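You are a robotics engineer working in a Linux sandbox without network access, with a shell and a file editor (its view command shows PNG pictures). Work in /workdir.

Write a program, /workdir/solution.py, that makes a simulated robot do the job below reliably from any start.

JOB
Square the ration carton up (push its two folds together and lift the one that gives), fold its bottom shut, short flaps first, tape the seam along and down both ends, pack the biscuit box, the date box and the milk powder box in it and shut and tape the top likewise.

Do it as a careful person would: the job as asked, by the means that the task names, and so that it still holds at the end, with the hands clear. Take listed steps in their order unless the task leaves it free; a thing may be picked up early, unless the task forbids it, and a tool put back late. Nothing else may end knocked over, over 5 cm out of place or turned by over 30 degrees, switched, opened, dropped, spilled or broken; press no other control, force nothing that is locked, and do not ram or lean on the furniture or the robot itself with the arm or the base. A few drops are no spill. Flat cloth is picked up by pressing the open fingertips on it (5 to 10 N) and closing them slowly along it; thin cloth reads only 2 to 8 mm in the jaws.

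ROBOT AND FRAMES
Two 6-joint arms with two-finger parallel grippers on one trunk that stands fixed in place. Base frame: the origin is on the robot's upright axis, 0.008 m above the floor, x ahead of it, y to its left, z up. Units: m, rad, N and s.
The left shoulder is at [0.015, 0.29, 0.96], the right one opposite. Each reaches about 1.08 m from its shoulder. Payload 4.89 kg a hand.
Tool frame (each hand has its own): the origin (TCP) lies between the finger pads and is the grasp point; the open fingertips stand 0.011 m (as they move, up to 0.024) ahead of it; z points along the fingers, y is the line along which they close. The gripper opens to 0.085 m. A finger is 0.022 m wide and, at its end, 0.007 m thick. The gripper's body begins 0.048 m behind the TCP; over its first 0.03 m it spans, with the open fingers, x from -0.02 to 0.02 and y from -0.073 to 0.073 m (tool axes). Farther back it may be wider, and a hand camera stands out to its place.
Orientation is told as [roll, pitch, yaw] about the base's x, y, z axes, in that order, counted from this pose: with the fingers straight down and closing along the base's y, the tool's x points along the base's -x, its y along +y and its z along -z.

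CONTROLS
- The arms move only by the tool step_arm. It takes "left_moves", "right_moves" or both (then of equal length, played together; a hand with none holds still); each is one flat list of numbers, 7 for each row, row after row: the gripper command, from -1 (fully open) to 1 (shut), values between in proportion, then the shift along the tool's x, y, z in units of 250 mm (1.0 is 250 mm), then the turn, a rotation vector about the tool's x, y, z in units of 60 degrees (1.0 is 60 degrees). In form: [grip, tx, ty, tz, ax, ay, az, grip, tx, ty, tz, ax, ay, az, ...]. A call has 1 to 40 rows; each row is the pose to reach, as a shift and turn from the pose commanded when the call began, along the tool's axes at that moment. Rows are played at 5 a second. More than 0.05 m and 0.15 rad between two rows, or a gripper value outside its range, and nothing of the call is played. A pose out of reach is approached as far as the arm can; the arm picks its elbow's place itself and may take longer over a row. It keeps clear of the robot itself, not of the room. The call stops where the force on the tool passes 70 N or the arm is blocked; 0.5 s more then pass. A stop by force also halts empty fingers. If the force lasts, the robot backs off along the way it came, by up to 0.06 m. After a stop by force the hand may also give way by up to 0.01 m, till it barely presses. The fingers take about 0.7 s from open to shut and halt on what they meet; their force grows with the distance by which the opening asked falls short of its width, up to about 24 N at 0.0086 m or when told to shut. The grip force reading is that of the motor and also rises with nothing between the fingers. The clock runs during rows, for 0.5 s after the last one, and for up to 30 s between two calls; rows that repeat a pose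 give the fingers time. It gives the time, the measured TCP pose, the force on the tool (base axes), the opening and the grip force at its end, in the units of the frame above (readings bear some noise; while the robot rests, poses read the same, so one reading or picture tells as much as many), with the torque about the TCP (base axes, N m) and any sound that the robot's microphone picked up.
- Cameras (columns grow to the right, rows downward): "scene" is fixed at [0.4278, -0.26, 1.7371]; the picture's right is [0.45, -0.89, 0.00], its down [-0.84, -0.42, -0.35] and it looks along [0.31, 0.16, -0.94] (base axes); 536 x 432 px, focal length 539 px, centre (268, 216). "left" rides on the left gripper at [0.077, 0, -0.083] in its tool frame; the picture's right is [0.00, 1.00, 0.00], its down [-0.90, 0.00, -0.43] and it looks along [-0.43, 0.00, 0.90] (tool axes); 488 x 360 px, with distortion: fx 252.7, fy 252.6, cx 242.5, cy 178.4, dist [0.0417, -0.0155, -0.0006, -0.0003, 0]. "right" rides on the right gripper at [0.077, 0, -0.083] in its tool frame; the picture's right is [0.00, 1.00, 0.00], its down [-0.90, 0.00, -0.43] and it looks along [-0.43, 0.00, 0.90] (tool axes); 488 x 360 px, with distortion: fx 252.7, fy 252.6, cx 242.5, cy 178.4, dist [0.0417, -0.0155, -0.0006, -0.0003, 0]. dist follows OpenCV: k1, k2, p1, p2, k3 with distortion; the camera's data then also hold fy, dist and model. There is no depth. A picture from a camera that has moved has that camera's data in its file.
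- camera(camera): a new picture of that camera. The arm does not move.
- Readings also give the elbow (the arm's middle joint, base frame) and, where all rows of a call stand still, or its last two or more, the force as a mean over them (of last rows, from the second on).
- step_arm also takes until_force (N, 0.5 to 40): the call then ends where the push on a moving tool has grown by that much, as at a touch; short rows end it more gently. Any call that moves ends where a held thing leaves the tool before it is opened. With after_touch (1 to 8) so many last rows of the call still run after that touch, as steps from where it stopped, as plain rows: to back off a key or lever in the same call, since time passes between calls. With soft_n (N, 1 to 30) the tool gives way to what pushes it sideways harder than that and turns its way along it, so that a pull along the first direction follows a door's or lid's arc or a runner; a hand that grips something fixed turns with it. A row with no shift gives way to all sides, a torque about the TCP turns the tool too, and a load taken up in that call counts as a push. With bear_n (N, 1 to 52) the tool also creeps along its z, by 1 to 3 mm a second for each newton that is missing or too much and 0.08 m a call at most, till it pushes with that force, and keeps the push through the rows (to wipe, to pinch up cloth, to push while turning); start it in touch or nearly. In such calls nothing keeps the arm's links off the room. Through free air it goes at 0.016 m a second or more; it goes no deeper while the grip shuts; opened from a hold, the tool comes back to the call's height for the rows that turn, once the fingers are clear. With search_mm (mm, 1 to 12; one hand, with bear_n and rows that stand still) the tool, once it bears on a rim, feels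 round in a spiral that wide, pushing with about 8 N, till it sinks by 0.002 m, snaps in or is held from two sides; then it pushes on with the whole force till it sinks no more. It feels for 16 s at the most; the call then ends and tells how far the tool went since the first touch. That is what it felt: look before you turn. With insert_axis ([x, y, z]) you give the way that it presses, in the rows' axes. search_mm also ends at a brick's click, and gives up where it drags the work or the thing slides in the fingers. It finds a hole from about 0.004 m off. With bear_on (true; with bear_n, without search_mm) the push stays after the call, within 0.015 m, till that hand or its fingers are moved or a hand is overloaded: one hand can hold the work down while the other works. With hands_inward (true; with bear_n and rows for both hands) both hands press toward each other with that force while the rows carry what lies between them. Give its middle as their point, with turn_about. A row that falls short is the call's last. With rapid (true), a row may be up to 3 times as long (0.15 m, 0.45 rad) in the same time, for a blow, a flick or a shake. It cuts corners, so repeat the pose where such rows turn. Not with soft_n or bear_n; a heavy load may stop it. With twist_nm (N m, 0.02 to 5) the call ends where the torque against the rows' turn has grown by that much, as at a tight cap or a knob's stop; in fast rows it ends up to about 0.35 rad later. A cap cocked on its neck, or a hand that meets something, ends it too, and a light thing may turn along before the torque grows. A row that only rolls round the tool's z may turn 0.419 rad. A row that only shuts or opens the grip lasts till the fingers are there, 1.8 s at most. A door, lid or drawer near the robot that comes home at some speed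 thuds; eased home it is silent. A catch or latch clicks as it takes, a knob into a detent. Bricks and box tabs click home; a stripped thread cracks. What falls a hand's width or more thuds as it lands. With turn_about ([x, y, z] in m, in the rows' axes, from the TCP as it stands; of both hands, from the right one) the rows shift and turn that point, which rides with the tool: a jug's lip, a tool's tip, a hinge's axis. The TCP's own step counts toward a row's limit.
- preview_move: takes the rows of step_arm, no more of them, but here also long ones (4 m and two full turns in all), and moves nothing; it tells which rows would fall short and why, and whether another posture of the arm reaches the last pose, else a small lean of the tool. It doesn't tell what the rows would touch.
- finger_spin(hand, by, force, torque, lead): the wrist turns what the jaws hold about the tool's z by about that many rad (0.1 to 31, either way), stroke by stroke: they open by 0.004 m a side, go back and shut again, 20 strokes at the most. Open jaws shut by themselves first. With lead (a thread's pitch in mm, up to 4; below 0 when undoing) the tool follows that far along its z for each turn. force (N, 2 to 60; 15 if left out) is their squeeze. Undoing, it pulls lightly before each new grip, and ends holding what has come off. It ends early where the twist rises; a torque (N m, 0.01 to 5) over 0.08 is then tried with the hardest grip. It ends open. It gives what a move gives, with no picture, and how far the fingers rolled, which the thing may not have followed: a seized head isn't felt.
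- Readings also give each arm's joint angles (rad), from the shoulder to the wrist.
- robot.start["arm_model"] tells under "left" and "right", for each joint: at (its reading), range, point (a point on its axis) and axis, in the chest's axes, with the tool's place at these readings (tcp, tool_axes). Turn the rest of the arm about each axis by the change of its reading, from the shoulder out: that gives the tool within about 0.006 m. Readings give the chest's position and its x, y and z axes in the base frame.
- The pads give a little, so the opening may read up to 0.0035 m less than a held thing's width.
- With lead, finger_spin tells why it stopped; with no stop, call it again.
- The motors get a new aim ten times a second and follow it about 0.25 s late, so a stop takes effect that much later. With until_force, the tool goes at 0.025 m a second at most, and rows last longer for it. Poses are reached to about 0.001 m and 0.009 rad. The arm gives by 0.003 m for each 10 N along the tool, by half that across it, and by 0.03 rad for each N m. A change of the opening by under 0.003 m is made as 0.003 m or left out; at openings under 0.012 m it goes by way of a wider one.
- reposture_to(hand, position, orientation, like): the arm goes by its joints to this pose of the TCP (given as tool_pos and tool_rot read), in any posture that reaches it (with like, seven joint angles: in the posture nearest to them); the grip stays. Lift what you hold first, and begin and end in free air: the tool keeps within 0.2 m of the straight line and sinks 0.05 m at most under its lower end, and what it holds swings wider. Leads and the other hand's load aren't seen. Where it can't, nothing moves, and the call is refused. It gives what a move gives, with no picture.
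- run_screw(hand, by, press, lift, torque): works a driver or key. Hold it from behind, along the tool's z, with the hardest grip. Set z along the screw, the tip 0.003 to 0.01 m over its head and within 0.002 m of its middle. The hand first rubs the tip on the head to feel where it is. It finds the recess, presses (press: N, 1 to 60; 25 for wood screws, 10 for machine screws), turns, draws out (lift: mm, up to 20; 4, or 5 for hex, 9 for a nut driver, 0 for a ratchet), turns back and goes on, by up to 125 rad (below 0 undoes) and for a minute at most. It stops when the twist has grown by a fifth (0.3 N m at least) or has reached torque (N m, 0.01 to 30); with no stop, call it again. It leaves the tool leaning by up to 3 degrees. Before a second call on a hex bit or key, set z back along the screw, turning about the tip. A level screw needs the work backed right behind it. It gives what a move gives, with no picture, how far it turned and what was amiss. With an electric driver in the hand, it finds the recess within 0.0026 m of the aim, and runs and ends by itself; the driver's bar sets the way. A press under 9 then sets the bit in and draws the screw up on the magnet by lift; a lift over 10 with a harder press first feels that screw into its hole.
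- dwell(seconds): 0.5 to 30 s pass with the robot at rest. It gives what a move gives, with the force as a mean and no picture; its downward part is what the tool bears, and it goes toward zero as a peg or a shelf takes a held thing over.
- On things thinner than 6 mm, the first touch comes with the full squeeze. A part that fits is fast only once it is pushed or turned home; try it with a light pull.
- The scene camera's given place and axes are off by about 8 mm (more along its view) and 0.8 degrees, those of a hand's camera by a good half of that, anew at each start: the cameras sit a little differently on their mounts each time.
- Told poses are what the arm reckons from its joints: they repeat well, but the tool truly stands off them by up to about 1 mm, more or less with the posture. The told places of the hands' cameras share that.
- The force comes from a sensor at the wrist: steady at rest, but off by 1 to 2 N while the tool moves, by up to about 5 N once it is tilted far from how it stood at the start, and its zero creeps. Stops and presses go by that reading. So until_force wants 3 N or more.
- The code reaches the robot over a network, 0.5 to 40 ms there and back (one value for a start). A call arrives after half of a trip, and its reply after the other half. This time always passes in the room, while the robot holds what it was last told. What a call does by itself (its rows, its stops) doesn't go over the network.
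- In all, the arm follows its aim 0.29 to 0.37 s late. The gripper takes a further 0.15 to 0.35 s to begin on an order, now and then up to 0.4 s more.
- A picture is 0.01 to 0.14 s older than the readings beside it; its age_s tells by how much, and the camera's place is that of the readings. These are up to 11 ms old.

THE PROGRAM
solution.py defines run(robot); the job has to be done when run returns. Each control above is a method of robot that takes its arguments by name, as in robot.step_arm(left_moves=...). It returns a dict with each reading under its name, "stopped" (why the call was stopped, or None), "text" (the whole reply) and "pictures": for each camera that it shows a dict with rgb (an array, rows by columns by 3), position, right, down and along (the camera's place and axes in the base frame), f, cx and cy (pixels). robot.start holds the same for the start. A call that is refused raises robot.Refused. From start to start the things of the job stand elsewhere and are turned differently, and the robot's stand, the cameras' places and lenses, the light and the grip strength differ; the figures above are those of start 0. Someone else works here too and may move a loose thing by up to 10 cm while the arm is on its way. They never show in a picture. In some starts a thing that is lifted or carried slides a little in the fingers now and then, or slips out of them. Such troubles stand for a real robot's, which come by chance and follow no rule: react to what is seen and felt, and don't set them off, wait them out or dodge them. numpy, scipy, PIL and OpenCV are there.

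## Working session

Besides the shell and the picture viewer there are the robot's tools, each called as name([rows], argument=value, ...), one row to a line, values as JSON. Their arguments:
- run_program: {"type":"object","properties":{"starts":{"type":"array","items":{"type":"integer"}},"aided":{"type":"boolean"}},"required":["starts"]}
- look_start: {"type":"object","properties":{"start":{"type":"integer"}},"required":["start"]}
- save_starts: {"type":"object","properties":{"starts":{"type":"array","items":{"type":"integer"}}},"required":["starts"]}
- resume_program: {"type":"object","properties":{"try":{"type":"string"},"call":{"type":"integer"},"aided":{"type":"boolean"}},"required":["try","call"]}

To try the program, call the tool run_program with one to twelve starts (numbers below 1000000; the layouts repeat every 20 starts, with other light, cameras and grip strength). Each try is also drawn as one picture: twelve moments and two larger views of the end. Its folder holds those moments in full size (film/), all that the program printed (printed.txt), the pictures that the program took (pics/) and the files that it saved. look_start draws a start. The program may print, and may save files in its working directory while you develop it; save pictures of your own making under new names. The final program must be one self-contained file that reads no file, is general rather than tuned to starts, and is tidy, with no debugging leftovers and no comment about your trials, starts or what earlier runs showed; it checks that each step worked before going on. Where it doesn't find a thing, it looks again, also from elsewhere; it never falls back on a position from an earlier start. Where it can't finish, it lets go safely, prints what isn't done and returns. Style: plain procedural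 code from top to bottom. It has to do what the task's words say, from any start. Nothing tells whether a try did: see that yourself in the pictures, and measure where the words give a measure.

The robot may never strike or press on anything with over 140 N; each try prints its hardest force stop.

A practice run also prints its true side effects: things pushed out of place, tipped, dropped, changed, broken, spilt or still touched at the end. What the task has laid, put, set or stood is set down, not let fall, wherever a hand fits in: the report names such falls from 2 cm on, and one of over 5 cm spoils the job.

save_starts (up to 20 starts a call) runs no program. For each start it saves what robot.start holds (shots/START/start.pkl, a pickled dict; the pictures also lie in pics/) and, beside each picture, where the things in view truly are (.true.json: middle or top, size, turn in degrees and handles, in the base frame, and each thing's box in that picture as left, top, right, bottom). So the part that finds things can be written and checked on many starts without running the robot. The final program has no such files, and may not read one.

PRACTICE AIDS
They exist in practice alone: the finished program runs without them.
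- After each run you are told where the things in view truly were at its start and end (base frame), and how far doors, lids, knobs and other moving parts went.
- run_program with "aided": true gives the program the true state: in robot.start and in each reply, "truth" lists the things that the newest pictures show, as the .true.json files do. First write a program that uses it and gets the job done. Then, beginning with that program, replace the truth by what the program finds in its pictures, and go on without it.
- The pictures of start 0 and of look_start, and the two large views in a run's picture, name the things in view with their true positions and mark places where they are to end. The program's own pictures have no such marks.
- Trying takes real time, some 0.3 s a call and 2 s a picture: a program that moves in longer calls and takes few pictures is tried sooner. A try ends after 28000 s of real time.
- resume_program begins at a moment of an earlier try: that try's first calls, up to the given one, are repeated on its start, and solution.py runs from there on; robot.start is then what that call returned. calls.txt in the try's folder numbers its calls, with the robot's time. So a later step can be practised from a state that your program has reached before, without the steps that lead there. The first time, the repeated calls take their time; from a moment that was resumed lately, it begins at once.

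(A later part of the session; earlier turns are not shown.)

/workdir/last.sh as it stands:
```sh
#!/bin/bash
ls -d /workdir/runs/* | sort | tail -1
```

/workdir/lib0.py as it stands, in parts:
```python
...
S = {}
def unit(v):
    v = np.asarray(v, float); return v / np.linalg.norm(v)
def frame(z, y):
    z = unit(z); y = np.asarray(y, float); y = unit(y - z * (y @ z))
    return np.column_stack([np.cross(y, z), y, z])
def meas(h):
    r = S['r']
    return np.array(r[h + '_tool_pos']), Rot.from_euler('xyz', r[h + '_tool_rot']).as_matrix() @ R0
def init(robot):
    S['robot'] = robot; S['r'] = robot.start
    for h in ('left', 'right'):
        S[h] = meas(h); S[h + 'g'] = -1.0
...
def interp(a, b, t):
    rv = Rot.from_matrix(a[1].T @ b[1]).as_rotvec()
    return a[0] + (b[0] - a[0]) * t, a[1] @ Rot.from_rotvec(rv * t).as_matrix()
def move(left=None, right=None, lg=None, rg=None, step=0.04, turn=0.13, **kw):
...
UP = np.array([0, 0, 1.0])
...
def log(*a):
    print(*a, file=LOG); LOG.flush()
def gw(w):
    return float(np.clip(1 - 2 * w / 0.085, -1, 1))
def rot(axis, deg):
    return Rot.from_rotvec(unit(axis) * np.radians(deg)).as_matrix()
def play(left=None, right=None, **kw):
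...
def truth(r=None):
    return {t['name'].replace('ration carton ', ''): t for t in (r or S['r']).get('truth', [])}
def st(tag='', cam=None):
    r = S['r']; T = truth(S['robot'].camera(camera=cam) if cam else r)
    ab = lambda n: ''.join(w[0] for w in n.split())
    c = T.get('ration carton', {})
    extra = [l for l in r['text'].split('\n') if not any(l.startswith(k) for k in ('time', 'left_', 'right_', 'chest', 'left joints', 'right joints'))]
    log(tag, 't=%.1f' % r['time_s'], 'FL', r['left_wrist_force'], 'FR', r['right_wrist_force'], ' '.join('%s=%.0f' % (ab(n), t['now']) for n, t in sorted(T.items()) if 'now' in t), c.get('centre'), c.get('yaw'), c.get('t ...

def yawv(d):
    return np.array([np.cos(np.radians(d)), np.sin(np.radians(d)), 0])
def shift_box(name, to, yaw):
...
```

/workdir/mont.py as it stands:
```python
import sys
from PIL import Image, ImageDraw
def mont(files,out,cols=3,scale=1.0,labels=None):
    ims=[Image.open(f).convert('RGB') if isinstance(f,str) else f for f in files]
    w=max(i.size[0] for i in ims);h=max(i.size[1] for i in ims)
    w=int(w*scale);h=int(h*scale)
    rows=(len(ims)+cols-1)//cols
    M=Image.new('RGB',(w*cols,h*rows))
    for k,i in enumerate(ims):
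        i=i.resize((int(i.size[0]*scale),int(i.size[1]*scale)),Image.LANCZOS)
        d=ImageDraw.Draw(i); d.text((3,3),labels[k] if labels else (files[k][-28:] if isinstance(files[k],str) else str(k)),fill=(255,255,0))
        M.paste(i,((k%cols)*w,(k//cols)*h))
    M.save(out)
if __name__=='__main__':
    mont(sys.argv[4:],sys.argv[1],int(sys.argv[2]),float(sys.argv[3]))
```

View /workdir/v/a.png

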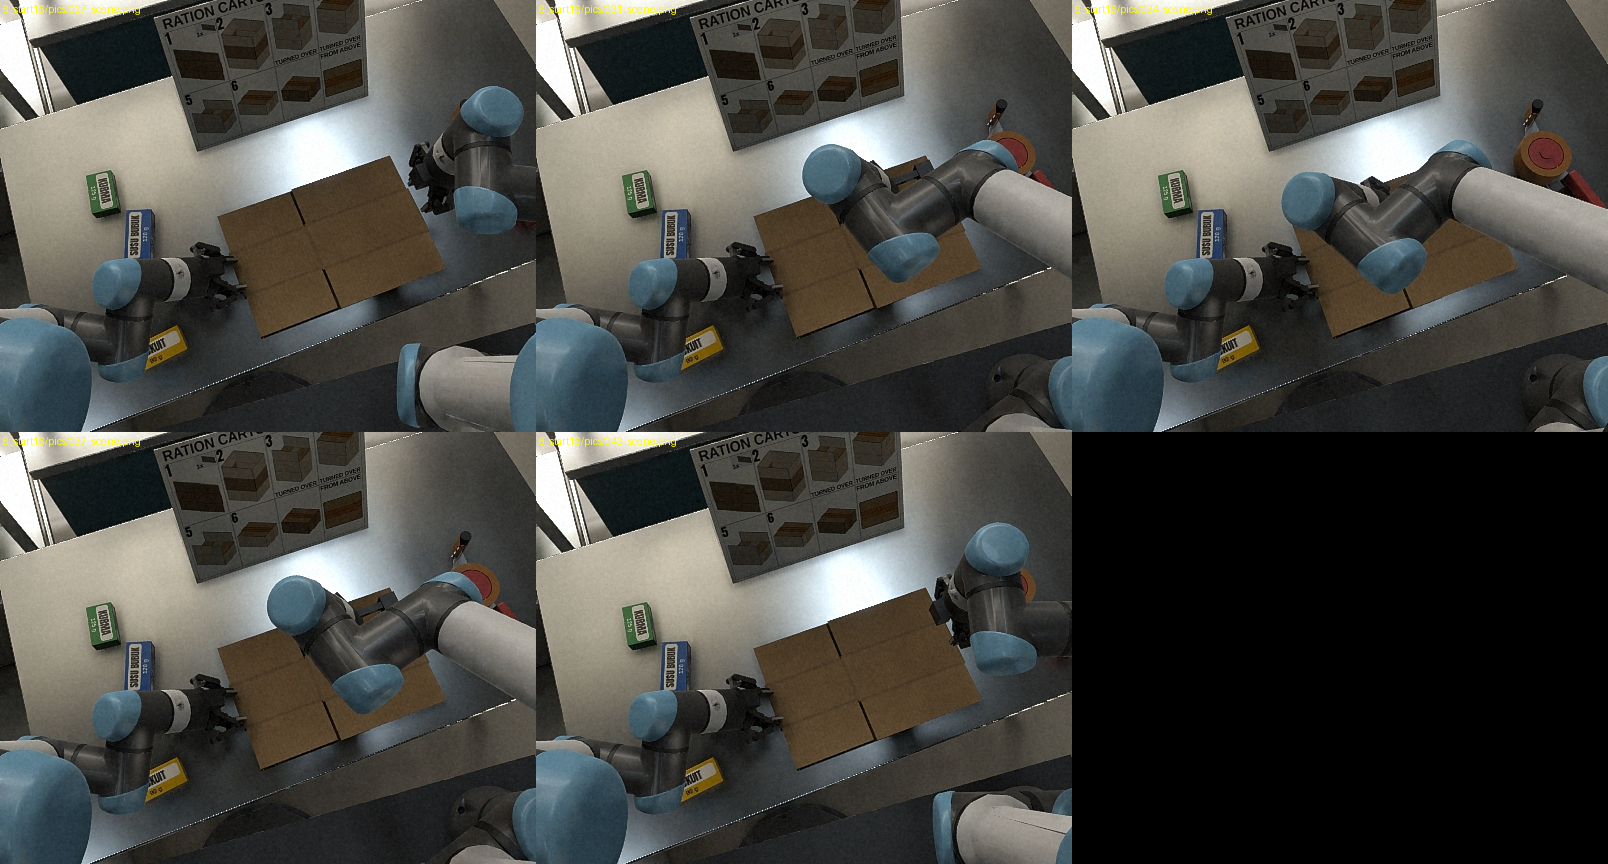

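```bash
cd /workdir; cat > e1.py <<'E'
def run(robot):
    init(robot)
    T = truth()
    c = np.array(T['ration carton']['centre']); ex = np.array(T['back wall']['pivot']) - c; ex[2] = 0; ex = unit(ex); ey = np.cross(UP, ex)
    c[2] = T['ration carton']['foot_top_z'][0]
    shift_box('date box',(0.65,0.2),0)
    QL = frame(rot(ey, -30) @ -UP, ey)
    QR = frame(rot(ey, 35) @ -UP, -ex)
    tip = QR @ [0, -0.02, 0.0225]
    move(left=(c - 0.14 * ex + 0.15 * UP, QL), right=(c + 0.31 * ex + 0.15 * UP, QR), lg=gw(0.05), rg=gw(0.04))
    move(left=(c - 0.15 * ex + 0.04 * UP, QL), right=(c + 0.305 * ex + 0.02 * UP - tip, QR))
    for h in ('left', 'right'):
        r = move(**{h: (S[h][0] - 0.03 * UP, S[h][1])}, step=0.002, until_force=4); log(meas(h)[0] - c + (tip if h == 'right' else 0))
        move(**{h: (S[h][0] + 0.001 * UP, S[h][1])})
    move(left=(S['left'][0] + 0.017 * ex, QL)); st('l in')
    r = move(right=(S['right'][0] - 0.04 * ex, QR), step=0.002, until_force=5); st('touch', 'right')
    c1 = np.array(truth()['ration carton']['centre'])
    log((meas('left')[0] - c1) @ ex, (meas('right')[0] + tip - c1) @ ex)
    piv = c1 + 0.12 * ex
    def pose(a, push=0.003):
        F = piv + (0.172 - push) * (np.cos(np.radians(a)) * ex + np.sin(np.radians(a)) * UP)
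        dz = np.interp(a, [2, 15, 70], [0.004, 0.005, 0.018])
        return F - dz * UP - dz / np.tan(np.radians(max(a, 55))) * ex - tip, QR
    log(pose(2.5)[0] - S['right'][0])
    prev = 2.5
    for a in [2.5, 10, 20, 40, 60, 80, 90, 100, 110, 100, 90, 80, 70, 60, 50]:
        play(right=[pose(x) for x in np.linspace(prev, a, 6)[1:]]); prev = a
        st('a=%d' % a, 'scene' if a in (40, 110, 50) else None)
E
cat lib0.py e1.py > solution.py; cat > sl.sh <<'E'
#!/bin/bash
d=$(/workdir/last.sh); cut -c1-${2:-230} $d/log.txt | sed -E 's/ [a-z]{2}f=-?0//g' | grep -v 'STOP stopped in row.*as much as'; [ -n "$1" ] && python3 mont.py v/a.png 3 1 $(ls $d/pics/*.png | grep -v 000_ | tail -$1)
E
chmod +x sl.sh
```

```text
(no output)
```

run_program(starts=[16], aided=true)

```text
start 16: the program crashed; ended at 41 s after 26 calls; force stops 1, the hardest at 75 N; side effects: ration carton right is still touched; ration carton back is still touched; ration carton left is still touched; picture: runs/007_start16/film.png
truly, at the start (base frame, m): ration carton middle [0.419, -0.167, 0.742], turned -85.0 degrees; biscuit box middle [0.298, 0.154, 0.758], turned -78.0 degrees; ration carton inside top [0.375, -0.171, 0.829], turned -85.0 degrees; date box middle [0.413, 0.021, 0.756], turned 152.0 degrees; milk powder box middle [0.532, 0.141, 0.76], turned -12.0 degrees; ration carton back top flap middle [0.529, -0.327, 0.752], turned to 0.0 degrees (shut 90.0, open 0.0); ration carton back wall middle [0.435, -0.336, 0.752], turned to 178.0 degrees (shut 90.0, open 0.0); red tape gun middle [0.49, -0.603, 0.769], turned 15.0 degrees; ration carton back bottom flap middle [0.342, -0.345, 0.752], turned to 0.0 degrees (shut 90.0, open 0.0); ration carton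 front top flap middle [0.512, -0.158, 0.742], turned to 0.0 degrees (shut 90.0, open 0.0); leaflet middle [0.819, -0.214, 0.873], turned -85.0 degrees; ration carton left top flap middle [0.505, -0.124, 0.749], turned to 0.0 degrees (shut 90.0, open 0.0); ration carton left wall middle [0.416, -0.132, 0.749], turned to 2.0 degrees (shut 90.0, open 0.0); ration carton front bottom flap middle [0.326, -0.176, 0.742], turned to 0.0 degrees (shut 90.0, open 0.0); ration carton left bottom flap middle [0.326, -0.141, 0.749], turned to 0.0 degrees (shut 90.0, open 0.0)
truly, at the end (base frame, m): ration carton middle [0.417, -0.122, 0.806], turned -84.0 degrees; biscuit box middle [0.298, 0.154, 0.758], turned -78.0 degrees; ration carton inside top [0.368, -0.081, 0.879], turned -84.0 degrees; date box middle [0.65, 0.2, 0.756], turned 180.0 degrees; milk powder box middle [0.532, 0.141, 0.76], turned -12.0 degrees; ration carton right wall middle [0.435, -0.293, 0.917], turned to 2.0 degrees (shut 90.0, open 0.0); ration carton left wall middle [0.413, -0.089, 0.793], turned to 2.0 degrees (shut 90.0, open 0.0); ration carton back wall middle [0.432, -0.26, 0.904], turned to 178.0 degrees (shut 90.0, open 0.0); ration carton right bottom flap middle [0.346, -0.303, 0.917], turned to 0.0 degrees (shut 90.0, open 0.0); ration carton left bottom flap middle [0.324, -0.098, 0.793], turned to 0.0 degrees (shut 90.0, open 0.0); ration carton left top flap middle [0.503, -0.079, 0.793], turned to 0.0 degrees (shut 90.0, open 0.0); ration carton back bottom flap middle [0.338, -0.27, 0.904], turned to -0.0 degrees (shut 90.0, open 0.0); ration carton back top flap middle [0.525, -0.25, 0.904], turned to 0.0 degrees (shut 90.0, open 0.0); ration carton front bottom flap middle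 [0.324, -0.132, 0.806], turned to 0.0 degrees (shut 90.0, open 0.0); ration carton front top flap middle [0.51, -0.112, 0.806], turned to -0.0 degrees (shut 90.0, open 0.0); red tape gun middle [0.49, -0.603, 0.769], turned 15.0 degrees
truly, parts that move: ration carton back top flap turns from 90 (shut) to 0 (open) degrees: 0 at the start, 0 to 0 on the way, 0 at the end; ration carton back wall turns from 90 (shut) to 0 (open) degrees: 178 at the start, 178 to 178 on the way, 178 at the end; ration carton back bottom flap turns from 90 (shut) to 0 (open) degrees: 0 at the start, 0 to 0 on the way, -0 at the end; ration carton front top flap turns from 90 (shut) to 0 (open) degrees: 0 at the start, 0 to 0 on the way, -0 at the end; ration carton left top flap turns from 90 (shut) to 0 (open) degrees: 0 at the start, 0 to 0 on the way, 0 at the end; ration carton left wall turns from 90 (shut) to 0 (open) degrees: 2 at the start, 2 to 2.1 on the way, 2 at the end; ration carton front bottom flap turns from 90 (shut) to 0 (open) degrees: 0 at the start, 0 to 0 on the way, 0 at the end; ration carton left bottom flap turns from 90 (shut) to 0 (open) degrees: 0 at the start, 0 to 0 on the way, 0 at the end
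Traceback (most recent call last):
  File "solution.py", line 120, in run
    play(right=[pose(x) for x in np.linspace(prev, a, 6)[1:]]); prev = a
    ~~~~^^^^^^^^^^^^^^^^^^^^^^^^^^^^^^^^^^^^^^^^^^^^^^^^^^^^^^
  File "solution.py", line 68, in play
    S['r'] = r = S['robot'].step_arm(**a, **kw)
                 ~~~~~~~~~~~~~~~~~~~^^^^^^^^^^^
Refused: row 1 steps farther than a row can; nothing moved
```

```bash
cd /workdir; ./sl.sh 3
```

```text
grip 0.0536 6.5
grip 0.0536 6.6 [-0.3, -0.3, -1.7]
[-0.0149  0.1496  0.0239]
[ 0.0294 -0.3039  0.0036]
l in t=25.4 FL [-0.9, 1.2, 0.9] FR [0.3, -0.6, 0.6] bw=178 lw=2 [0.419, -0.167, 0.742] -85.0 0 
touch t=28.8 FL [-1.0, 2.2, 1.9] FR [0.1, -0.6, -0.1] bw=178 lw=2 rw=2 [0.419, -0.162, 0.742] -84.0 0 ["stopped in row 15 (right hand): the force on the tool changed by as much as 
-0.12913546576826326 0.2884397845162801
[0.0004 0.0025 0.0006]
a=2 t=30.5 FL [-1.1, 3.9, 2.5] FR [0.4, -3.3, -0.5] bw=178 lw=2 rw=2 [0.419, -0.161, 0.742] -84.0 0 
a=10 t=32.1 FL [-1.8, 5.5, 3.2] FR [0.4, -5.3, -0.5] bw=178 lw=2 rw=2 [0.419, -0.16, 0.749] -84.0 3 
a=20 t=33.8 FL [-1.4, 5.8, 3.9] FR [0.7, -4.6, -0.5] bw=178 lw=2 rw=2 [0.419, -0.159, 0.759] -84.0 8 
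a=40 t=35.4 FL [-1.4, 4.4, 5.1] FR [0.3, -1.7, -0.2] bw=178 lw=2 rw=2 [0.418, -0.154, 0.779] -84.0 18 
a=60 t=37.7 FL [-3.0, 18.5, 11.5] FR [3.0, -26.5, 11.3] bw=178 lw=2 rw=2 [0.417, -0.14, 0.793] -84.0 25 
a=80 t=40.0 FL [-4.7, 42.3, 19.8] FR [4.7, -59.5, 31.4] bw=178 lw=2 rw=2 [0.417, -0.123, 0.805] -84.0 32 
STOP stopped in row 2 (right hand): the force on the tool passed its limit at 75 N (the readings are from after the stop); the commanded pose is now the measured one
a=90 t=40.9 FL [-1.2, 2.5, 8.9] FR [0.1, -2.9, 3.3] bw=178 lw=2 rw=2 [0.417, -0.122, 0.806] -84.0 32 ['stops so far: 1, the hardest at 75 N', 'stopped in row 2 (right hand): the f
```

View /workdir/v/a.png

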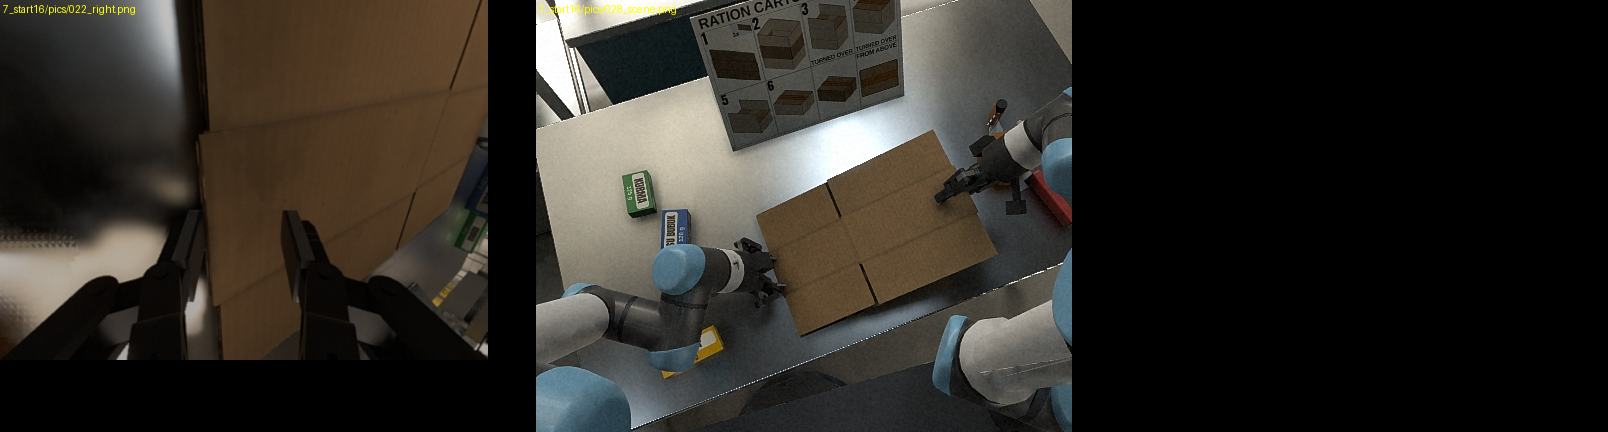

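```bash
cd /workdir; cat > e1.py <<'E'
def run(robot):
    init(robot)
    T = truth()
    c = np.array(T['ration carton']['centre']); ex = np.array(T['back wall']['pivot']) - c; ex[2] = 0; ex = unit(ex); ey = np.cross(UP, ex)
    c[2] = T['ration carton']['foot_top_z'][0]
    shift_box('date box',(0.65,0.2),0)
    QL = frame(-UP, ey)
    QR = frame(-UP, -ey)
    move(left=(c - 0.14 * ex + 0.15 * UP, QL), right=(c + 0.31 * ex + 0.15 * UP, QR), lg=gw(0.04), rg=gw(0.04))
    move(left=(c - 0.14 * ex + 0.03 * UP, QL), right=(c + 0.31 * ex + 0.03 * UP, QR))
    for h in ('left', 'right'):
        r = move(**{h: (S[h][0] - 0.03 * UP, S[h][1])}, step=0.002, until_force=4); log(meas(h)[0] - c)
        move(**{h: (S[h][0] + 0.001 * UP, S[h][1])})
    move(left=(S['left'][0] + 0.009 * ex, QL)); st('l in','left')
    r = move(right=(S['right'][0] - 0.04 * ex, QR), step=0.002, until_force=5); st('touch', 'right')
    c1 = np.array(truth()['ration carton']['centre'])
    log((meas('left')[0] - c1) @ ex, (meas('right')[0] - c1) @ ex)
    for k in range(14):
        r = move(right=(S['right'][0] - 0.0015 * ex, QR)); st('k%d' % k)
        if np.linalg.norm(r['right_wrist_force']) > 55: break
    st('end', 'scene')
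E
cat lib0.py e1.py > solution.py
```

```text
(no output)
```

run_program(starts=[16], aided=true)

```text
start 16: the program ran to its end; ended at 38 s after 33 calls; force stops 0; side effects: ration carton is still touched; ration carton right is still touched; ration carton back is still touched; ration carton left is still touched; picture: runs/008_start16/film.png
truly, at the start (base frame, m): ration carton middle [0.419, -0.167, 0.742], turned -85.0 degrees; biscuit box middle [0.298, 0.154, 0.758], turned -78.0 degrees; ration carton inside top [0.375, -0.171, 0.829], turned -85.0 degrees; date box middle [0.413, 0.021, 0.756], turned 152.0 degrees; milk powder box middle [0.532, 0.141, 0.76], turned -12.0 degrees; ration carton back top flap middle [0.529, -0.327, 0.752], turned to 0.0 degrees (shut 90.0, open 0.0); ration carton back wall middle [0.435, -0.336, 0.752], turned to 178.0 degrees (shut 90.0, open 0.0); red tape gun middle [0.49, -0.603, 0.769], turned 15.0 degrees; ration carton back bottom flap middle [0.342, -0.345, 0.752], turned to 0.0 degrees (shut 90.0, open 0.0); ration carton front top flap middle [0.512, -0.158, 0.742], turned to 0.0 degrees (shut 90.0, open 0.0); leaflet middle [0.819, -0.214, 0.873], turned -85.0 degrees; ration carton left top flap middle [0.505, -0.124, 0.749], turned to 0.0 degrees (shut 90.0, open 0.0); ration carton left wall middle [0.416, -0.132, 0.749], turned to 2.0 degrees (shut 90.0, open 0.0); ration carton front bottom flap middle [0.326, -0.176, 0.742], turned to 0.0 degrees (shut 90.0, open 0.0); ration carton left bottom flap middle [0.326, -0.141, 0.749], turned to 0.0 degrees (shut 90.0, open 0.0)
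truly, at the end (base frame, m): ration carton middle [0.418, -0.156, 0.742], turned -84.0 degrees; biscuit box middle [0.298, 0.154, 0.758], turned -78.0 degrees; ration carton inside top [0.374, -0.16, 0.829], turned -84.0 degrees; date box middle [0.65, 0.2, 0.756], turned 180.0 degrees; milk powder box middle [0.532, 0.141, 0.76], turned -12.0 degrees; ration carton left wall middle [0.415, -0.121, 0.75], turned to 2.7 degrees (shut 90.0, open 0.0); ration carton right wall middle [0.438, -0.36, 0.746], turned to 2.7 degrees (shut 90.0, open 0.0); ration carton back wall middle [0.435, -0.325, 0.754], turned to 177.3 degrees (shut 90.0, open 0.0); ration carton left bottom flap middle [0.325, -0.129, 0.75], turned to 0.0 degrees (shut 90.0, open 0.0); ration carton left top flap middle [0.505, -0.112, 0.75], turned to 0.0 degrees (shut 90.0, open 0.0); ration carton right bottom flap middle [0.349, -0.369, 0.746], turned to -0.0 degrees (shut 90.0, open 0.0); ration carton right top flap middle [0.528, -0.351, 0.746], turned to -0.0 degrees (shut 90.0, open 0.0); red tape gun middle [0.49, -0.603, 0.769], turned 15.0 degrees; ration carton back bottom flap middle [0.342, -0.334, 0.754], turned to 0.0 degrees (shut 90.0, open 0.0); ration carton back top flap middle [0.528, -0.316, 0.754], turned to 0.0 degrees (shut 90.0, open 0.0); ration carton front bottom flap middle [0.325, -0.165, 0.742], turned to 0.0 degrees (shut 90.0, open 0.0)
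truly, parts that move: ration carton back top flap turns from 90 (shut) to 0 (open) degrees: 0 at the start, 0 to 0 on the way, 0 at the end; ration carton back wall turns from 90 (shut) to 0 (open) degrees: 178 at the start, 177.3 to 178 on the way, 177.3 at the end; ration carton back bottom flap turns from 90 (shut) to 0 (open) degrees: 0 at the start, 0 to 0 on the way, 0 at the end; ration carton front top flap turns from 90 (shut) to 0 (open) degrees: 0 at the start, 0 to 0 on the way, 0 at the end; ration carton left top flap turns from 90 (shut) to 0 (open) degrees: 0 at the start, 0 to 0 on the way, 0 at the end; ration carton left wall turns from 90 (shut) to 0 (open) degrees: 2 at the start, 2 to 2.7 on the way, 2.7 at the end; ration carton front bottom flap turns from 90 (shut) to 0 (open) degrees: 0 at the start, 0 to 0 on the way, 0 at the end; ration carton left bottom flap turns from 90 (shut) to 0 (open) degrees: 0 at the start, 0 to 0 on the way, 0 at the end
```

```bash
cd /workdir; ./sl.sh 3 130
```

```text
grip 0.0536 6.5
grip 0.0536 6.6 [-0.3, -0.3, -1.7]
[-0.0137  0.1397  0.0229]
[ 0.0297 -0.3087  0.0233]
l in t=23.7 FL [0.4, 0.2, -0.3] FR [-0.4, 0.0, 0.8] bw=178 lw=2 [0.419, -0.167, 0.742] -85.0 0
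touch t=25.9 FL [-0.8, 1.3, -0.2] FR [0.2, -0.5, 0.1] bw=178 lw=2 rw=2 [0.419, -0.165,
-0.13070872188477356 0.3013405397664042
k0 t=26.7 FL [-0.5, 2.2, 0.0] FR [-0.2, -2.2, -0.3] bw=178 lw=2 rw=2 [0.419, -0.165, 0
k1 t=27.6 FL [-0.9, 6.2, 0.4] FR [0.2, -6.2, -0.6] bw=178 lw=2 rw=2 [0.419, -0.164, 0.
k2 t=28.4 FL [-1.0, 6.4, 0.4] FR [0.4, -6.8, -0.3] bw=178 lw=2 rw=2 [0.419, -0.164, 0.
k3 t=29.3 FL [-0.8, 9.8, 1.4] FR [0.8, -9.7, -0.2] bw=178 lw=2 rw=2 [0.419, -0.163, 0.
k4 t=30.1 FL [-1.1, 12.0, 2.1] FR [1.1, -12.0, -0.6] bw=178 lw=2 rw=2 [0.419, -0.162, 
off right 0.004569191634247518 [1.1, -14.7, -0.1] [-0.449, 0.278, 0.0, 2.471, 2.752, 1.583, -2.115]
k5 t=31.0 FL [-1.4, 14.1, 2.4] FR [1.1, -14.7, -0.1] bw=178 lw=2 rw=2 [0.419, -0.161, 
off right 0.0055040104563407535 [1.6, -17.0, 0.2] [-0.445, 0.276, 0.0, 2.473, 2.752, 1.583, -2.114]
k6 t=31.8 FL [-1.2, 16.3, 3.3] FR [1.6, -17.0, 0.2] bw=178 lw=2 rw=2 [0.419, -0.161, 0
off right 0.006298993527501163 [1.7, -19.8, 0.6] [-0.442, 0.278, 0.0, 2.473, 2.754, 1.585, -2.11]
k7 t=32.6 FL [-1.6, 18.3, 3.6] FR [1.7, -19.8, 0.6] bw=178 lw=2 rw=2 [0.419, -0.16, 0.
off right 0.006877967673500323 [1.8, -22.3, 0.3] [-0.438, 0.276, 0.0, 2.473, 2.756, 1.588, -2.107]
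k8 t=33.5 FL [-2.1, 20.7, 3.8] FR [1.8, -22.3, 0.3] bw=178 lw=2 rw=2 [0.419, -0.159, 0
off right 0.007515631612913708 [2.2, -24.6, -0.1] [-0.436, 0.276, 0.0, 2.473, 2.756, 1.588, -2.103]
k9 t=34.4 FL [-2.2, 22.9, 4.5] FR [2.2, -24.6, -0.1] bw=178 lw=2 rw=2 [0.419, -0.158, 
off right 0.008497547729420667 [2.5, -26.9, 0.2] [-0.433, 0.272, 0.0, 2.475, 2.754, 1.59, -2.1]
k10 t=35.2 FL [-2.4, 25.4, 4.8] FR [2.5, -26.9, 0.2] bw=177 lw=3 rw=3 [0.419, -0.158, 
off right 0.009241214680003376 [2.5, -29.9, 0.5] [-0.429, 0.274, 0.0, 2.475, 2.758, 1.592, -2.098]
k11 t=36.0 FL [-2.5, 27.4, 6.0] FR [2.5, -29.9, 0.5] bw=178 lw=2 rw=2 [0.419, -0.157, 
off right 0.010282352295224563 [3.0, -31.8, 0.3] [-0.428, 0.274, 0.0, 2.475, 2.758, 1.593, -2.096]
k12 t=36.9 FL [-2.3, 29.3, 5.8] FR [3.0, -31.8, 0.3] bw=177 lw=3 rw=3 [0.419, -0.156, 
off right 0.01096589009328845 [2.7, -34.0, 0.6] [-0.424, 0.272, 0.0, 2.475, 2.758, 1.595, -2.093]
k13 t=37.7 FL [-2.4, 31.0, 6.4] FR [2.7, -34.0, 0.6] bw=177 lw=3 rw=3 [0.418, -0.156, 
end t=37.7 FL [-2.4, 31.0, 6.4] FR [2.7, -34.0, 0.6] bw=177 lw=3 rw=3 [0.418, -0.156, 
```

```bash
cd /workdir; cat > e2.py <<'E'
def run(robot):
    init(robot)
    S['leftg'] = S['rightg'] = gw(0.04)
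    T = truth()
    ex = yawv(-84.3); ey = np.cross(UP, ex)
    S['r'] = robot.dwell(seconds=0.5); S['right'] = meas('right')
    p0, Q = S['right']
    arc = lambda a: 0.17 * (np.cos(np.radians(a)) * ex + np.sin(np.radians(a)) * UP)
    def pose(a):
        return p0 + arc(a) - arc(2.7) + ex * np.interp(a, [6, 30], [0, 0.02]), Q
    prev = 2.7
    for a in [3.5, 4.5, 6, 8, 10, 14, 20, 30, 40, 50, 60, 70, 80]:
        r = play(right=[pose(x) for x in np.linspace(prev, a, 6)[1:]]); prev = a
        st('a=%.1f' % a)
        if np.linalg.norm(r['right_wrist_force']) > 45: break
    st('end', 'scene')
E
cat lib0.py e2.py > solution.py
```

```text
(no output)
```

resume_program(try="008_start16", call=32, aided=true)

```text
start 16: the program ran to its end; ended at 60 s after 15 calls; force stops 0; side effects: ration carton right is still touched; ration carton left is still touched; picture: runs/009_start16/film.png
truly, at the start (base frame, m): ration carton middle [0.419, -0.167, 0.742], turned -85.0 degrees; biscuit box middle [0.298, 0.154, 0.758], turned -78.0 degrees; ration carton inside top [0.375, -0.171, 0.829], turned -85.0 degrees; date box middle [0.413, 0.021, 0.756], turned 152.0 degrees; milk powder box middle [0.532, 0.141, 0.76], turned -12.0 degrees; ration carton back top flap middle [0.529, -0.327, 0.752], turned to 0.0 degrees (shut 90.0, open 0.0); ration carton back wall middle [0.435, -0.336, 0.752], turned to 178.0 degrees (shut 90.0, open 0.0); red tape gun middle [0.49, -0.603, 0.769], turned 15.0 degrees; ration carton back bottom flap middle [0.342, -0.345, 0.752], turned to 0.0 degrees (shut 90.0, open 0.0); ration carton front top flap middle [0.512, -0.158, 0.742], turned to 0.0 degrees (shut 90.0, open 0.0); leaflet middle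 [0.819, -0.214, 0.873], turned -85.0 degrees; ration carton left top flap middle [0.505, -0.124, 0.749], turned to 0.0 degrees (shut 90.0, open 0.0); ration carton left wall middle [0.416, -0.132, 0.749], turned to 2.0 degrees (shut 90.0, open 0.0); ration carton front bottom flap middle [0.326, -0.176, 0.742], turned to 0.0 degrees (shut 90.0, open 0.0); ration carton left bottom flap middle [0.326, -0.141, 0.749], turned to 0.0 degrees (shut 90.0, open 0.0)
truly, at the end (base frame, m): ration carton middle [0.423, -0.211, 0.742], turned -85.0 degrees; biscuit box middle [0.298, 0.154, 0.758], turned -78.0 degrees; date box middle [0.65, 0.2, 0.756], turned 180.0 degrees; milk powder box middle [0.532, 0.141, 0.76], turned -12.0 degrees; ration carton left wall middle [0.411, -0.083, 0.829], turned to 94.4 degrees (shut 90.0, open 0.0); ration carton right wall middle [0.434, -0.326, 0.829], turned to 94.4 degrees (shut 90.0, open 0.0); ration carton left top flap middle [0.5, -0.075, 0.829], turned to 0.0 degrees (shut 90.0, open 0.0); ration carton left bottom flap middle [0.321, -0.092, 0.829], turned to 0.0 degrees (shut 90.0, open 0.0); ration carton right bottom flap middle [0.344, -0.334, 0.829], turned to -0.0 degrees (shut 90.0, open 0.0); ration carton right top flap middle [0.523, -0.317, 0.829], turned to -0.0 degrees (shut 90.0, open 0.0); ration carton back wall middle [0.422, -0.198, 0.915], turned to 85.7 degrees (shut 90.0, open 0.0); ration carton back bottom flap middle [0.328, -0.207, 0.915], turned to 0.0 degrees (shut 90.0, open 0.0); ration carton back top flap middle [0.515, -0.189, 0.915], turned to 0.0 degrees (shut 90.0, open 0.0); ration carton front top flap middle [0.516, -0.202, 0.742], turned to 0.0 degrees (shut 90.0, open 0.0); ration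 carton front bottom flap middle [0.329, -0.22, 0.742], turned to 0.0 degrees (shut 90.0, open 0.0); red tape gun middle [0.49, -0.603, 0.769], turned 15.0 degrees
truly, parts that move: ration carton back top flap turns from 90 (shut) to 0 (open) degrees: 0 at the start, 0 to 0 on the way, 0 at the end; ration carton back wall turns from 90 (shut) to 0 (open) degrees: 178 at the start, 85.6 to 178 on the way, 85.7 at the end; ration carton back bottom flap turns from 90 (shut) to 0 (open) degrees: 0 at the start, 0 to 0 on the way, 0 at the end; ration carton front top flap turns from 90 (shut) to 0 (open) degrees: 0 at the start, 0 to 0 on the way, 0 at the end; ration carton left top flap turns from 90 (shut) to 0 (open) degrees: 0 at the start, 0 to 0 on the way, 0 at the end; ration carton left wall turns from 90 (shut) to 0 (open) degrees: 2 at the start, 2 to 94.4 on the way, 94.4 at the end; ration carton front bottom flap turns from 90 (shut) to 0 (open) degrees: 0 at the start, 0 to 0 on the way, 0 at the end; ration carton left bottom flap turns from 90 (shut) to 0 (open) degrees: 0 at the start, 0 to 0 on the way, 0 at the end
```

```bash
cd /workdir; ./sl.sh 3 190
```

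```text
a=3.5 t=40.4 FL [-2.3, 32.1, 7.5] FR [2.8, -32.8, 1.2] bw=177 lw=3 [0.418, -0.155, 0.742] -84.0 0 
a=4.5 t=42.0 FL [-2.6, 32.2, 7.2] FR [2.1, -32.3, 1.2] bw=176 lw=4 [0.418, -0.155, 0.742] -84.0 0 
a=6.0 t=43.7 FL [-2.5, 32.5, 7.6] FR [2.0, -31.5, 2.0] bw=174 lw=6 [0.418, -0.155, 0.742] -84.0 0 
a=8.0 t=45.4 FL [-2.6, 32.1, 6.8] FR [2.0, -28.4, 2.4] bw=172 lw=8 [0.418, -0.155, 0.742] -84.0 0 
a=10.0 t=47.0 FL [-2.2, 29.0, 6.0] FR [2.8, -25.4, 2.2] bw=170 lw=10 [0.419, -0.156, 0.742] -84.0 0 
a=14.0 t=48.6 FL [-1.9, 24.2, 4.7] FR [1.0, -20.8, 2.4] bw=166 lw=14 [0.419, -0.158, 0.742] -84.0 0 
a=20.0 t=50.3 FL [-1.3, 16.3, 3.5] FR [0.8, -14.1, 3.0] bw=160 lw=20 [0.419, -0.161, 0.742] -84.0 0 
a=30.0 t=51.9 FL [-0.6, 6.2, 0.3] FR [0.1, -5.4, 0.2] bw=151 lw=29 [0.419, -0.165, 0.743] -85.0 0 
a=40.0 t=53.6 FL [-0.7, 5.4, -0.3] FR [-0.1, -4.6, 1.3] bw=140 lw=40 [0.419, -0.166, 0.742] -85.0 0 
a=50.0 t=55.2 FL [-0.6, 5.3, -0.6] FR [-0.5, -4.4, 2.2] bw=130 lw=50 [0.419, -0.166, 0.742] -84.0 0 
a=60.0 t=56.9 FL [-0.5, 3.7, -1.2] FR [-0.7, -3.1, 1.4] bw=120 lw=60 [0.419, -0.167, 0.742] -85.0 0 
a=70.0 t=58.5 FL [-0.6, 10.1, 1.7] FR [0.6, -8.5, 0.5] bw=110 lw=70 [0.419, -0.169, 0.743] -85.0 0 
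a=80.0 t=60.2 FL [-1.3, 17.0, 7.0] FR [1.4, -13.4, 3.0] bw=86 lw=94 [0.423, -0.211, 0.742] -85.0 0 
end t=60.2 FL [-1.3, 17.0, 7.0] FR [1.4, -13.4, 3.0] bw=86 lw=94 [0.423, -0.211, 0.742] -85.0 0 
```

```bash
cd /workdir; cat > e2.py <<'E'
def run(robot):
    init(robot)
    S['leftg'] = S['rightg'] = gw(0.04)
    ex = yawv(-84.3); ey = np.cross(UP, ex)
    S['r'] = robot.dwell(seconds=0.5); st('0', 'scene')
    for k in range(8):
        move(right=(S['right'][0] + 0.008 * ex, S['right'][1]), step=0.004); st('k')
    move(left=(S['left'][0] - 0.03 * ex, S['left'][1]), step=0.01); st('k')
    for k in range(4):
        S['r'] = robot.dwell(seconds=10); st('dw')
    st('end', 'scene')
E
cat lib0.py e2.py > solution.py; tail -3 runs/009_start16/calls.txt
```

```text
45 58.5 s step_arm
46 60.2 s step_arm
47 60.2 s camera
```

resume_program(try="009_start16", call=46, aided=true)

```text
start 16: the program ran to its end; ended at 113 s after 16 calls; force stops 0; side effects: none; picture: runs/010_start16/film.png
truly, at the start (base frame, m): ration carton middle [0.419, -0.167, 0.742], turned -85.0 degrees; biscuit box middle [0.298, 0.154, 0.758], turned -78.0 degrees; ration carton inside top [0.375, -0.171, 0.829], turned -85.0 degrees; date box middle [0.413, 0.021, 0.756], turned 152.0 degrees; milk powder box middle [0.532, 0.141, 0.76], turned -12.0 degrees; ration carton back top flap middle [0.529, -0.327, 0.752], turned to 0.0 degrees (shut 90.0, open 0.0); ration carton back wall middle [0.435, -0.336, 0.752], turned to 178.0 degrees (shut 90.0, open 0.0); red tape gun middle [0.49, -0.603, 0.769], turned 15.0 degrees; ration carton back bottom flap middle [0.342, -0.345, 0.752], turned to 0.0 degrees (shut 90.0, open 0.0); ration carton front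 top flap middle [0.512, -0.158, 0.742], turned to 0.0 degrees (shut 90.0, open 0.0); leaflet middle [0.819, -0.214, 0.873], turned -85.0 degrees; ration carton left top flap middle [0.505, -0.124, 0.749], turned to 0.0 degrees (shut 90.0, open 0.0); ration carton left wall middle [0.416, -0.132, 0.749], turned to 2.0 degrees (shut 90.0, open 0.0); ration carton front bottom flap middle [0.326, -0.176, 0.742], turned to 0.0 degrees (shut 90.0, open 0.0); ration carton left bottom flap middle [0.326, -0.141, 0.749], turned to 0.0 degrees (shut 90.0, open 0.0)
truly, at the end (base frame, m): ration carton middle [0.419, -0.168, 0.742], turned -84.0 degrees; biscuit box middle [0.298, 0.154, 0.758], turned -78.0 degrees; ration carton inside top [0.374, -0.173, 0.829], turned -84.0 degrees; date box middle [0.65, 0.2, 0.756], turned 180.0 degrees; milk powder box middle [0.532, 0.141, 0.76], turned -12.0 degrees; ration carton left wall middle [0.414, -0.121, 0.79], turned to 31.0 degrees (shut 90.0, open 0.0); ration carton back wall middle [0.433, -0.313, 0.834], turned to 149.0 degrees (shut 90.0, open 0.0); ration carton right wall middle [0.437, -0.361, 0.786], turned to 31.0 degrees (shut 90.0, open 0.0); ration carton left bottom flap middle [0.325, -0.129, 0.79], turned to 0.0 degrees (shut 90.0, open 0.0); ration carton left top flap middle [0.504, -0.112, 0.79], turned to 0.0 degrees (shut 90.0, open 0.0); ration carton back top flap middle [0.526, -0.304, 0.834], turned to 0.0 degrees (shut 90.0, open 0.0); ration carton back bottom flap middle [0.339, -0.322, 0.834], turned to 0.0 degrees (shut 90.0, open 0.0); ration carton right top flap middle [0.527, -0.353, 0.786], turned to -0.0 degrees (shut 90.0, open 0.0); ration carton right bottom flap middle [0.348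, -0.37, 0.786], turned to -0.0 degrees (shut 90.0, open 0.0); ration carton front bottom flap middle [0.325, -0.178, 0.742], turned to -0.0 degrees (shut 90.0, open 0.0); ration carton front top flap middle [0.512, -0.159, 0.742], turned to 0.0 degrees (shut 90.0, open 0.0)
truly, parts that move: ration carton back top flap turns from 90 (shut) to 0 (open) degrees: 0 at the start, 0 to 0 on the way, 0 at the end; ration carton back wall turns from 90 (shut) to 0 (open) degrees: 178 at the start, 85.6 to 178 on the way, 149 at the end; ration carton back bottom flap turns from 90 (shut) to 0 (open) degrees: 0 at the start, 0 to 0 on the way, 0 at the end; ration carton front top flap turns from 90 (shut) to 0 (open) degrees: 0 at the start, 0 to 0 on the way, 0 at the end; ration carton left top flap turns from 90 (shut) to 0 (open) degrees: 0 at the start, 0 to 0 on the way, 0 at the end; ration carton left wall turns from 90 (shut) to 0 (open) degrees: 2 at the start, 2 to 94.4 on the way, 31 at the end; ration carton front bottom flap turns from 90 (shut) to 0 (open) degrees: 0 at the start, 0 to 0 on the way, -0 at the end; ration carton left bottom flap turns from 90 (shut) to 0 (open) degrees: 0 at the start, 0 to 0 on the way, 0 at the end
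```

```bash
cd /workdir; ./sl.sh 2 190
```

```text
0 t=61.2 FL [-1.6, 16.7, 6.7] FR [1.8, -13.4, 2.9] bw=86 lw=94 rw=94 [0.423, -0.211, 0.742] -85.0 0 
k t=62.3 FL [-0.9, 8.6, 4.3] FR [-1.4, -6.5, 5.0] bw=88 lw=92 rw=92 [0.423, -0.211, 0.742] -85.0 0 
k t=63.3 FL [-0.3, 2.1, 0.9] FR [-0.3, -1.6, 1.5] bw=90 lw=90 rw=90 [0.423, -0.21, 0.742] -85.0 0 
k t=64.4 FL [-0.2, 1.6, -0.1] FR [0.4, -1.2, 0.1] bw=98 lw=82 rw=82 [0.421, -0.198, 0.743] -85.0 0 
k t=65.4 FL [-0.2, 1.1, 0.2] FR [-0.3, -0.9, -0.4] bw=107 lw=73 rw=73 [0.42, -0.183, 0.745] -85.0 2 
k t=66.5 FL [-0.3, 1.5, 0.4] FR [-0.3, -0.6, -0.2] bw=115 lw=65 rw=65 [0.419, -0.168, 0.745] -84.0 1 
off right 0.004148886123532274 [-0.3, 0.4, 0.0] [-0.246, -0.173, 0.0, 2.309, 2.133, 1.569, -1.913]
k t=67.5 FL [-0.3, 0.7, -0.1] FR [-0.3, 0.4, 0.0] bw=149 lw=31 rw=31 [0.419, -0.168, 0.742] -84.0 0 
off right 0.004190841623981899 [-0.2, 0.4, 0.6] [-0.267, -0.175, 0.0, 2.311, 2.133, 1.569, -1.934]
k t=68.6 FL [-0.2, 0.8, 0.0] FR [-0.2, 0.4, 0.6] bw=149 lw=31 rw=31 [0.419, -0.168, 0.742] -84.0 0 
off right 0.004019423879123298 [0.4, 0.4, 0.3] [-0.286, -0.173, 0.0, 2.309, 2.133, 1.569, -1.955]
k t=69.6 FL [-0.4, 0.8, -0.1] FR [0.4, 0.4, 0.3] bw=149 lw=31 rw=31 [0.419, -0.168, 0.742] -84.0 0 
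k t=70.8 FL [-0.3, 0.1, 0.3] FR [0.4, 0.4, 0.3] bw=149 lw=31 rw=31 [0.419, -0.168, 0.742] -84.0 0 
dw t=81.4 FL [0.0, 0.2, 0.5] FR [0.4, 0.5, 0.3] bw=149 lw=31 rw=31 [0.419, -0.168, 0.742] -84.0 0 
dw t=91.9 FL [0.0, 0.0, 0.7] FR [0.2, 0.5, 0.4] bw=149 lw=31 rw=31 [0.419, -0.168, 0.742] -84.0 0 
dw t=102.4 FL [0.0, 0.3, 0.5] FR [0.2, 0.5, 0.0] bw=149 lw=31 rw=31 [0.419, -0.168, 0.742] -84.0 0 
dw t=112.9 FL [0.0, 0.1, 0.6] FR [0.1, 0.3, 0.2] bw=149 lw=31 rw=31 [0.419, -0.168, 0.742] -84.0 0 
end t=112.9 FL [0.0, 0.1, 0.6] FR [0.1, 0.3, 0.2] bw=149 lw=31 rw=31 [0.419, -0.168, 0.742] -84.0 0 
```

View /workdir/v/a.png

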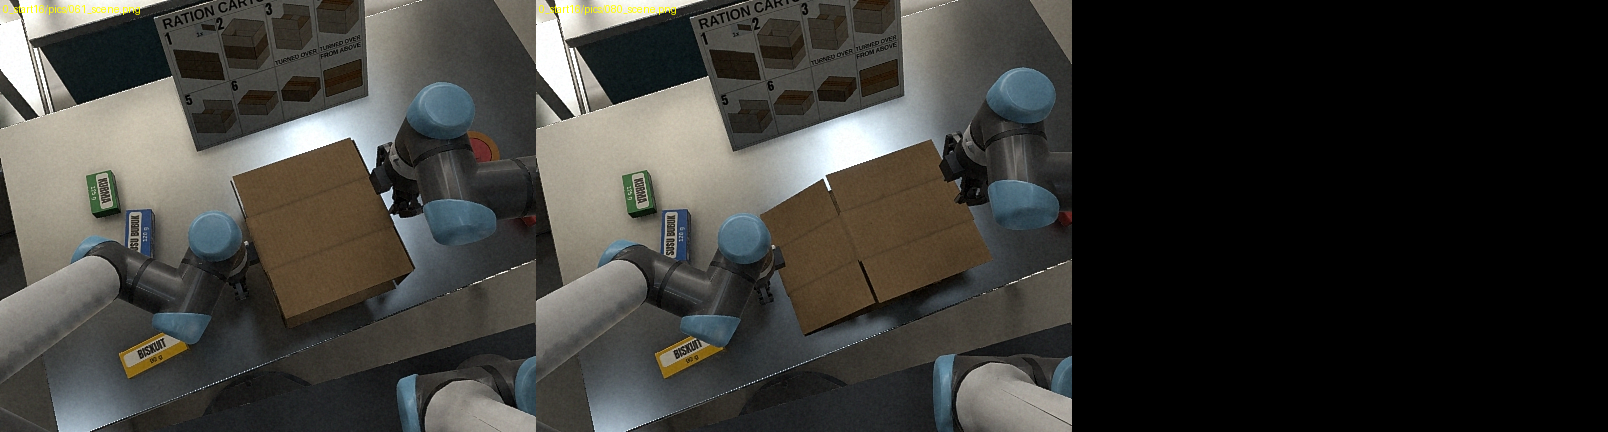

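```bash
cd /workdir; cat > e3.py <<'E'
def run(robot):
    init(robot)
    T = truth()
    c = np.array(T['ration carton']['centre']); ex = np.array(T['back wall']['pivot']) - c; ex[2] = 0; ex = unit(ex); ey = np.cross(UP, ex)
    c[2] = T['ration carton']['foot_top_z'][0]
    g = T['red tape gun']; u = yawv(g['yaw']); v = np.cross(UP, u); G = np.column_stack([u, v, UP])
    roller = np.array(g['centre']) + G @ [0.1415, -0.0505, 0]
    t = np.radians(35)
    Qg = frame([np.sin(t), 0, -np.cos(t)], [0, -1, 0]); pg = np.array([-0.192, 0.033, 0.004])
    def hand(p, G): return p + G @ pg, G @ Qg
    p, Q = hand(roller, G)
    move(right=(p + 0.2 * UP, frame(-UP, u)), rg=gw(0.05))
    r = move(right=(p - 0.08 * Q[:, 2], Q)); log(r['right_joint angles']); st('pre', 'right')
    move(right=(p, Q), step=0.01); st('at')
    r = move(rg=1); log(r['right_grip_width'], r['right_gripper_force'], r['right_ft_torque']); st('shut', 'right')
    r = move(right=(p + 0.1 * UP, Q), step=0.02); log(r['right_grip_width'], r['right_gripper_force'], r['right_ft_torque']); st('lift', 'right')
    log(truth().get('red tape gun'))
    s = -ey
    def gun(phi):
        f = np.radians(phi); u = -np.sin(f) * s - np.cos(f) * UP; v = -np.cos(f) * s + np.sin(f) * UP
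        return np.column_stack([u, v, np.cross(u, v)])
    a = c + 0.1 * ex + 0.04 * ey
    r = move(right=hand(a + 0.08 * UP, gun(10)), left=(c - 0.06 * ex + 0.1 * UP, frame(rot(ey, -50) @ -UP, -ey))); log(r['right_joint angles'], r['left_joint angles'], r['right_ft_torque']); st('over', 'left')
    log(truth(robot.camera(camera='scene')).get('red tape gun'), a + 0.08 * UP - gun(10) @ [0.1415, -0.0505, 0])
    robot.camera(camera='right')
    move(left=(S['left'][0] - 0.1 * UP, S['left'][1]), until_force=5, step=0.004)
    move(left=(S['left'][0] - 0.004 * UP, S['left'][1])); st('hold')
    move(right=hand(a + 0.01 * UP, gun(10)), until_force=4, step=0.003); st('touch', 'left')
    move(right=(S['right'][0] - 0.002 * UP, S['right'][1])); st('press', 'left')
    for k in range(8):
        r = move(right=(S['right'][0] + 0.01 * s, S['right'][1]), step=0.004); st('pull', 'left' if k in (2, 7) else None); log(r['right_ft_torque'], r['right_grip_width'])
E
cat lib0.py e3.py > solution.py
```

```text
(no output)
```

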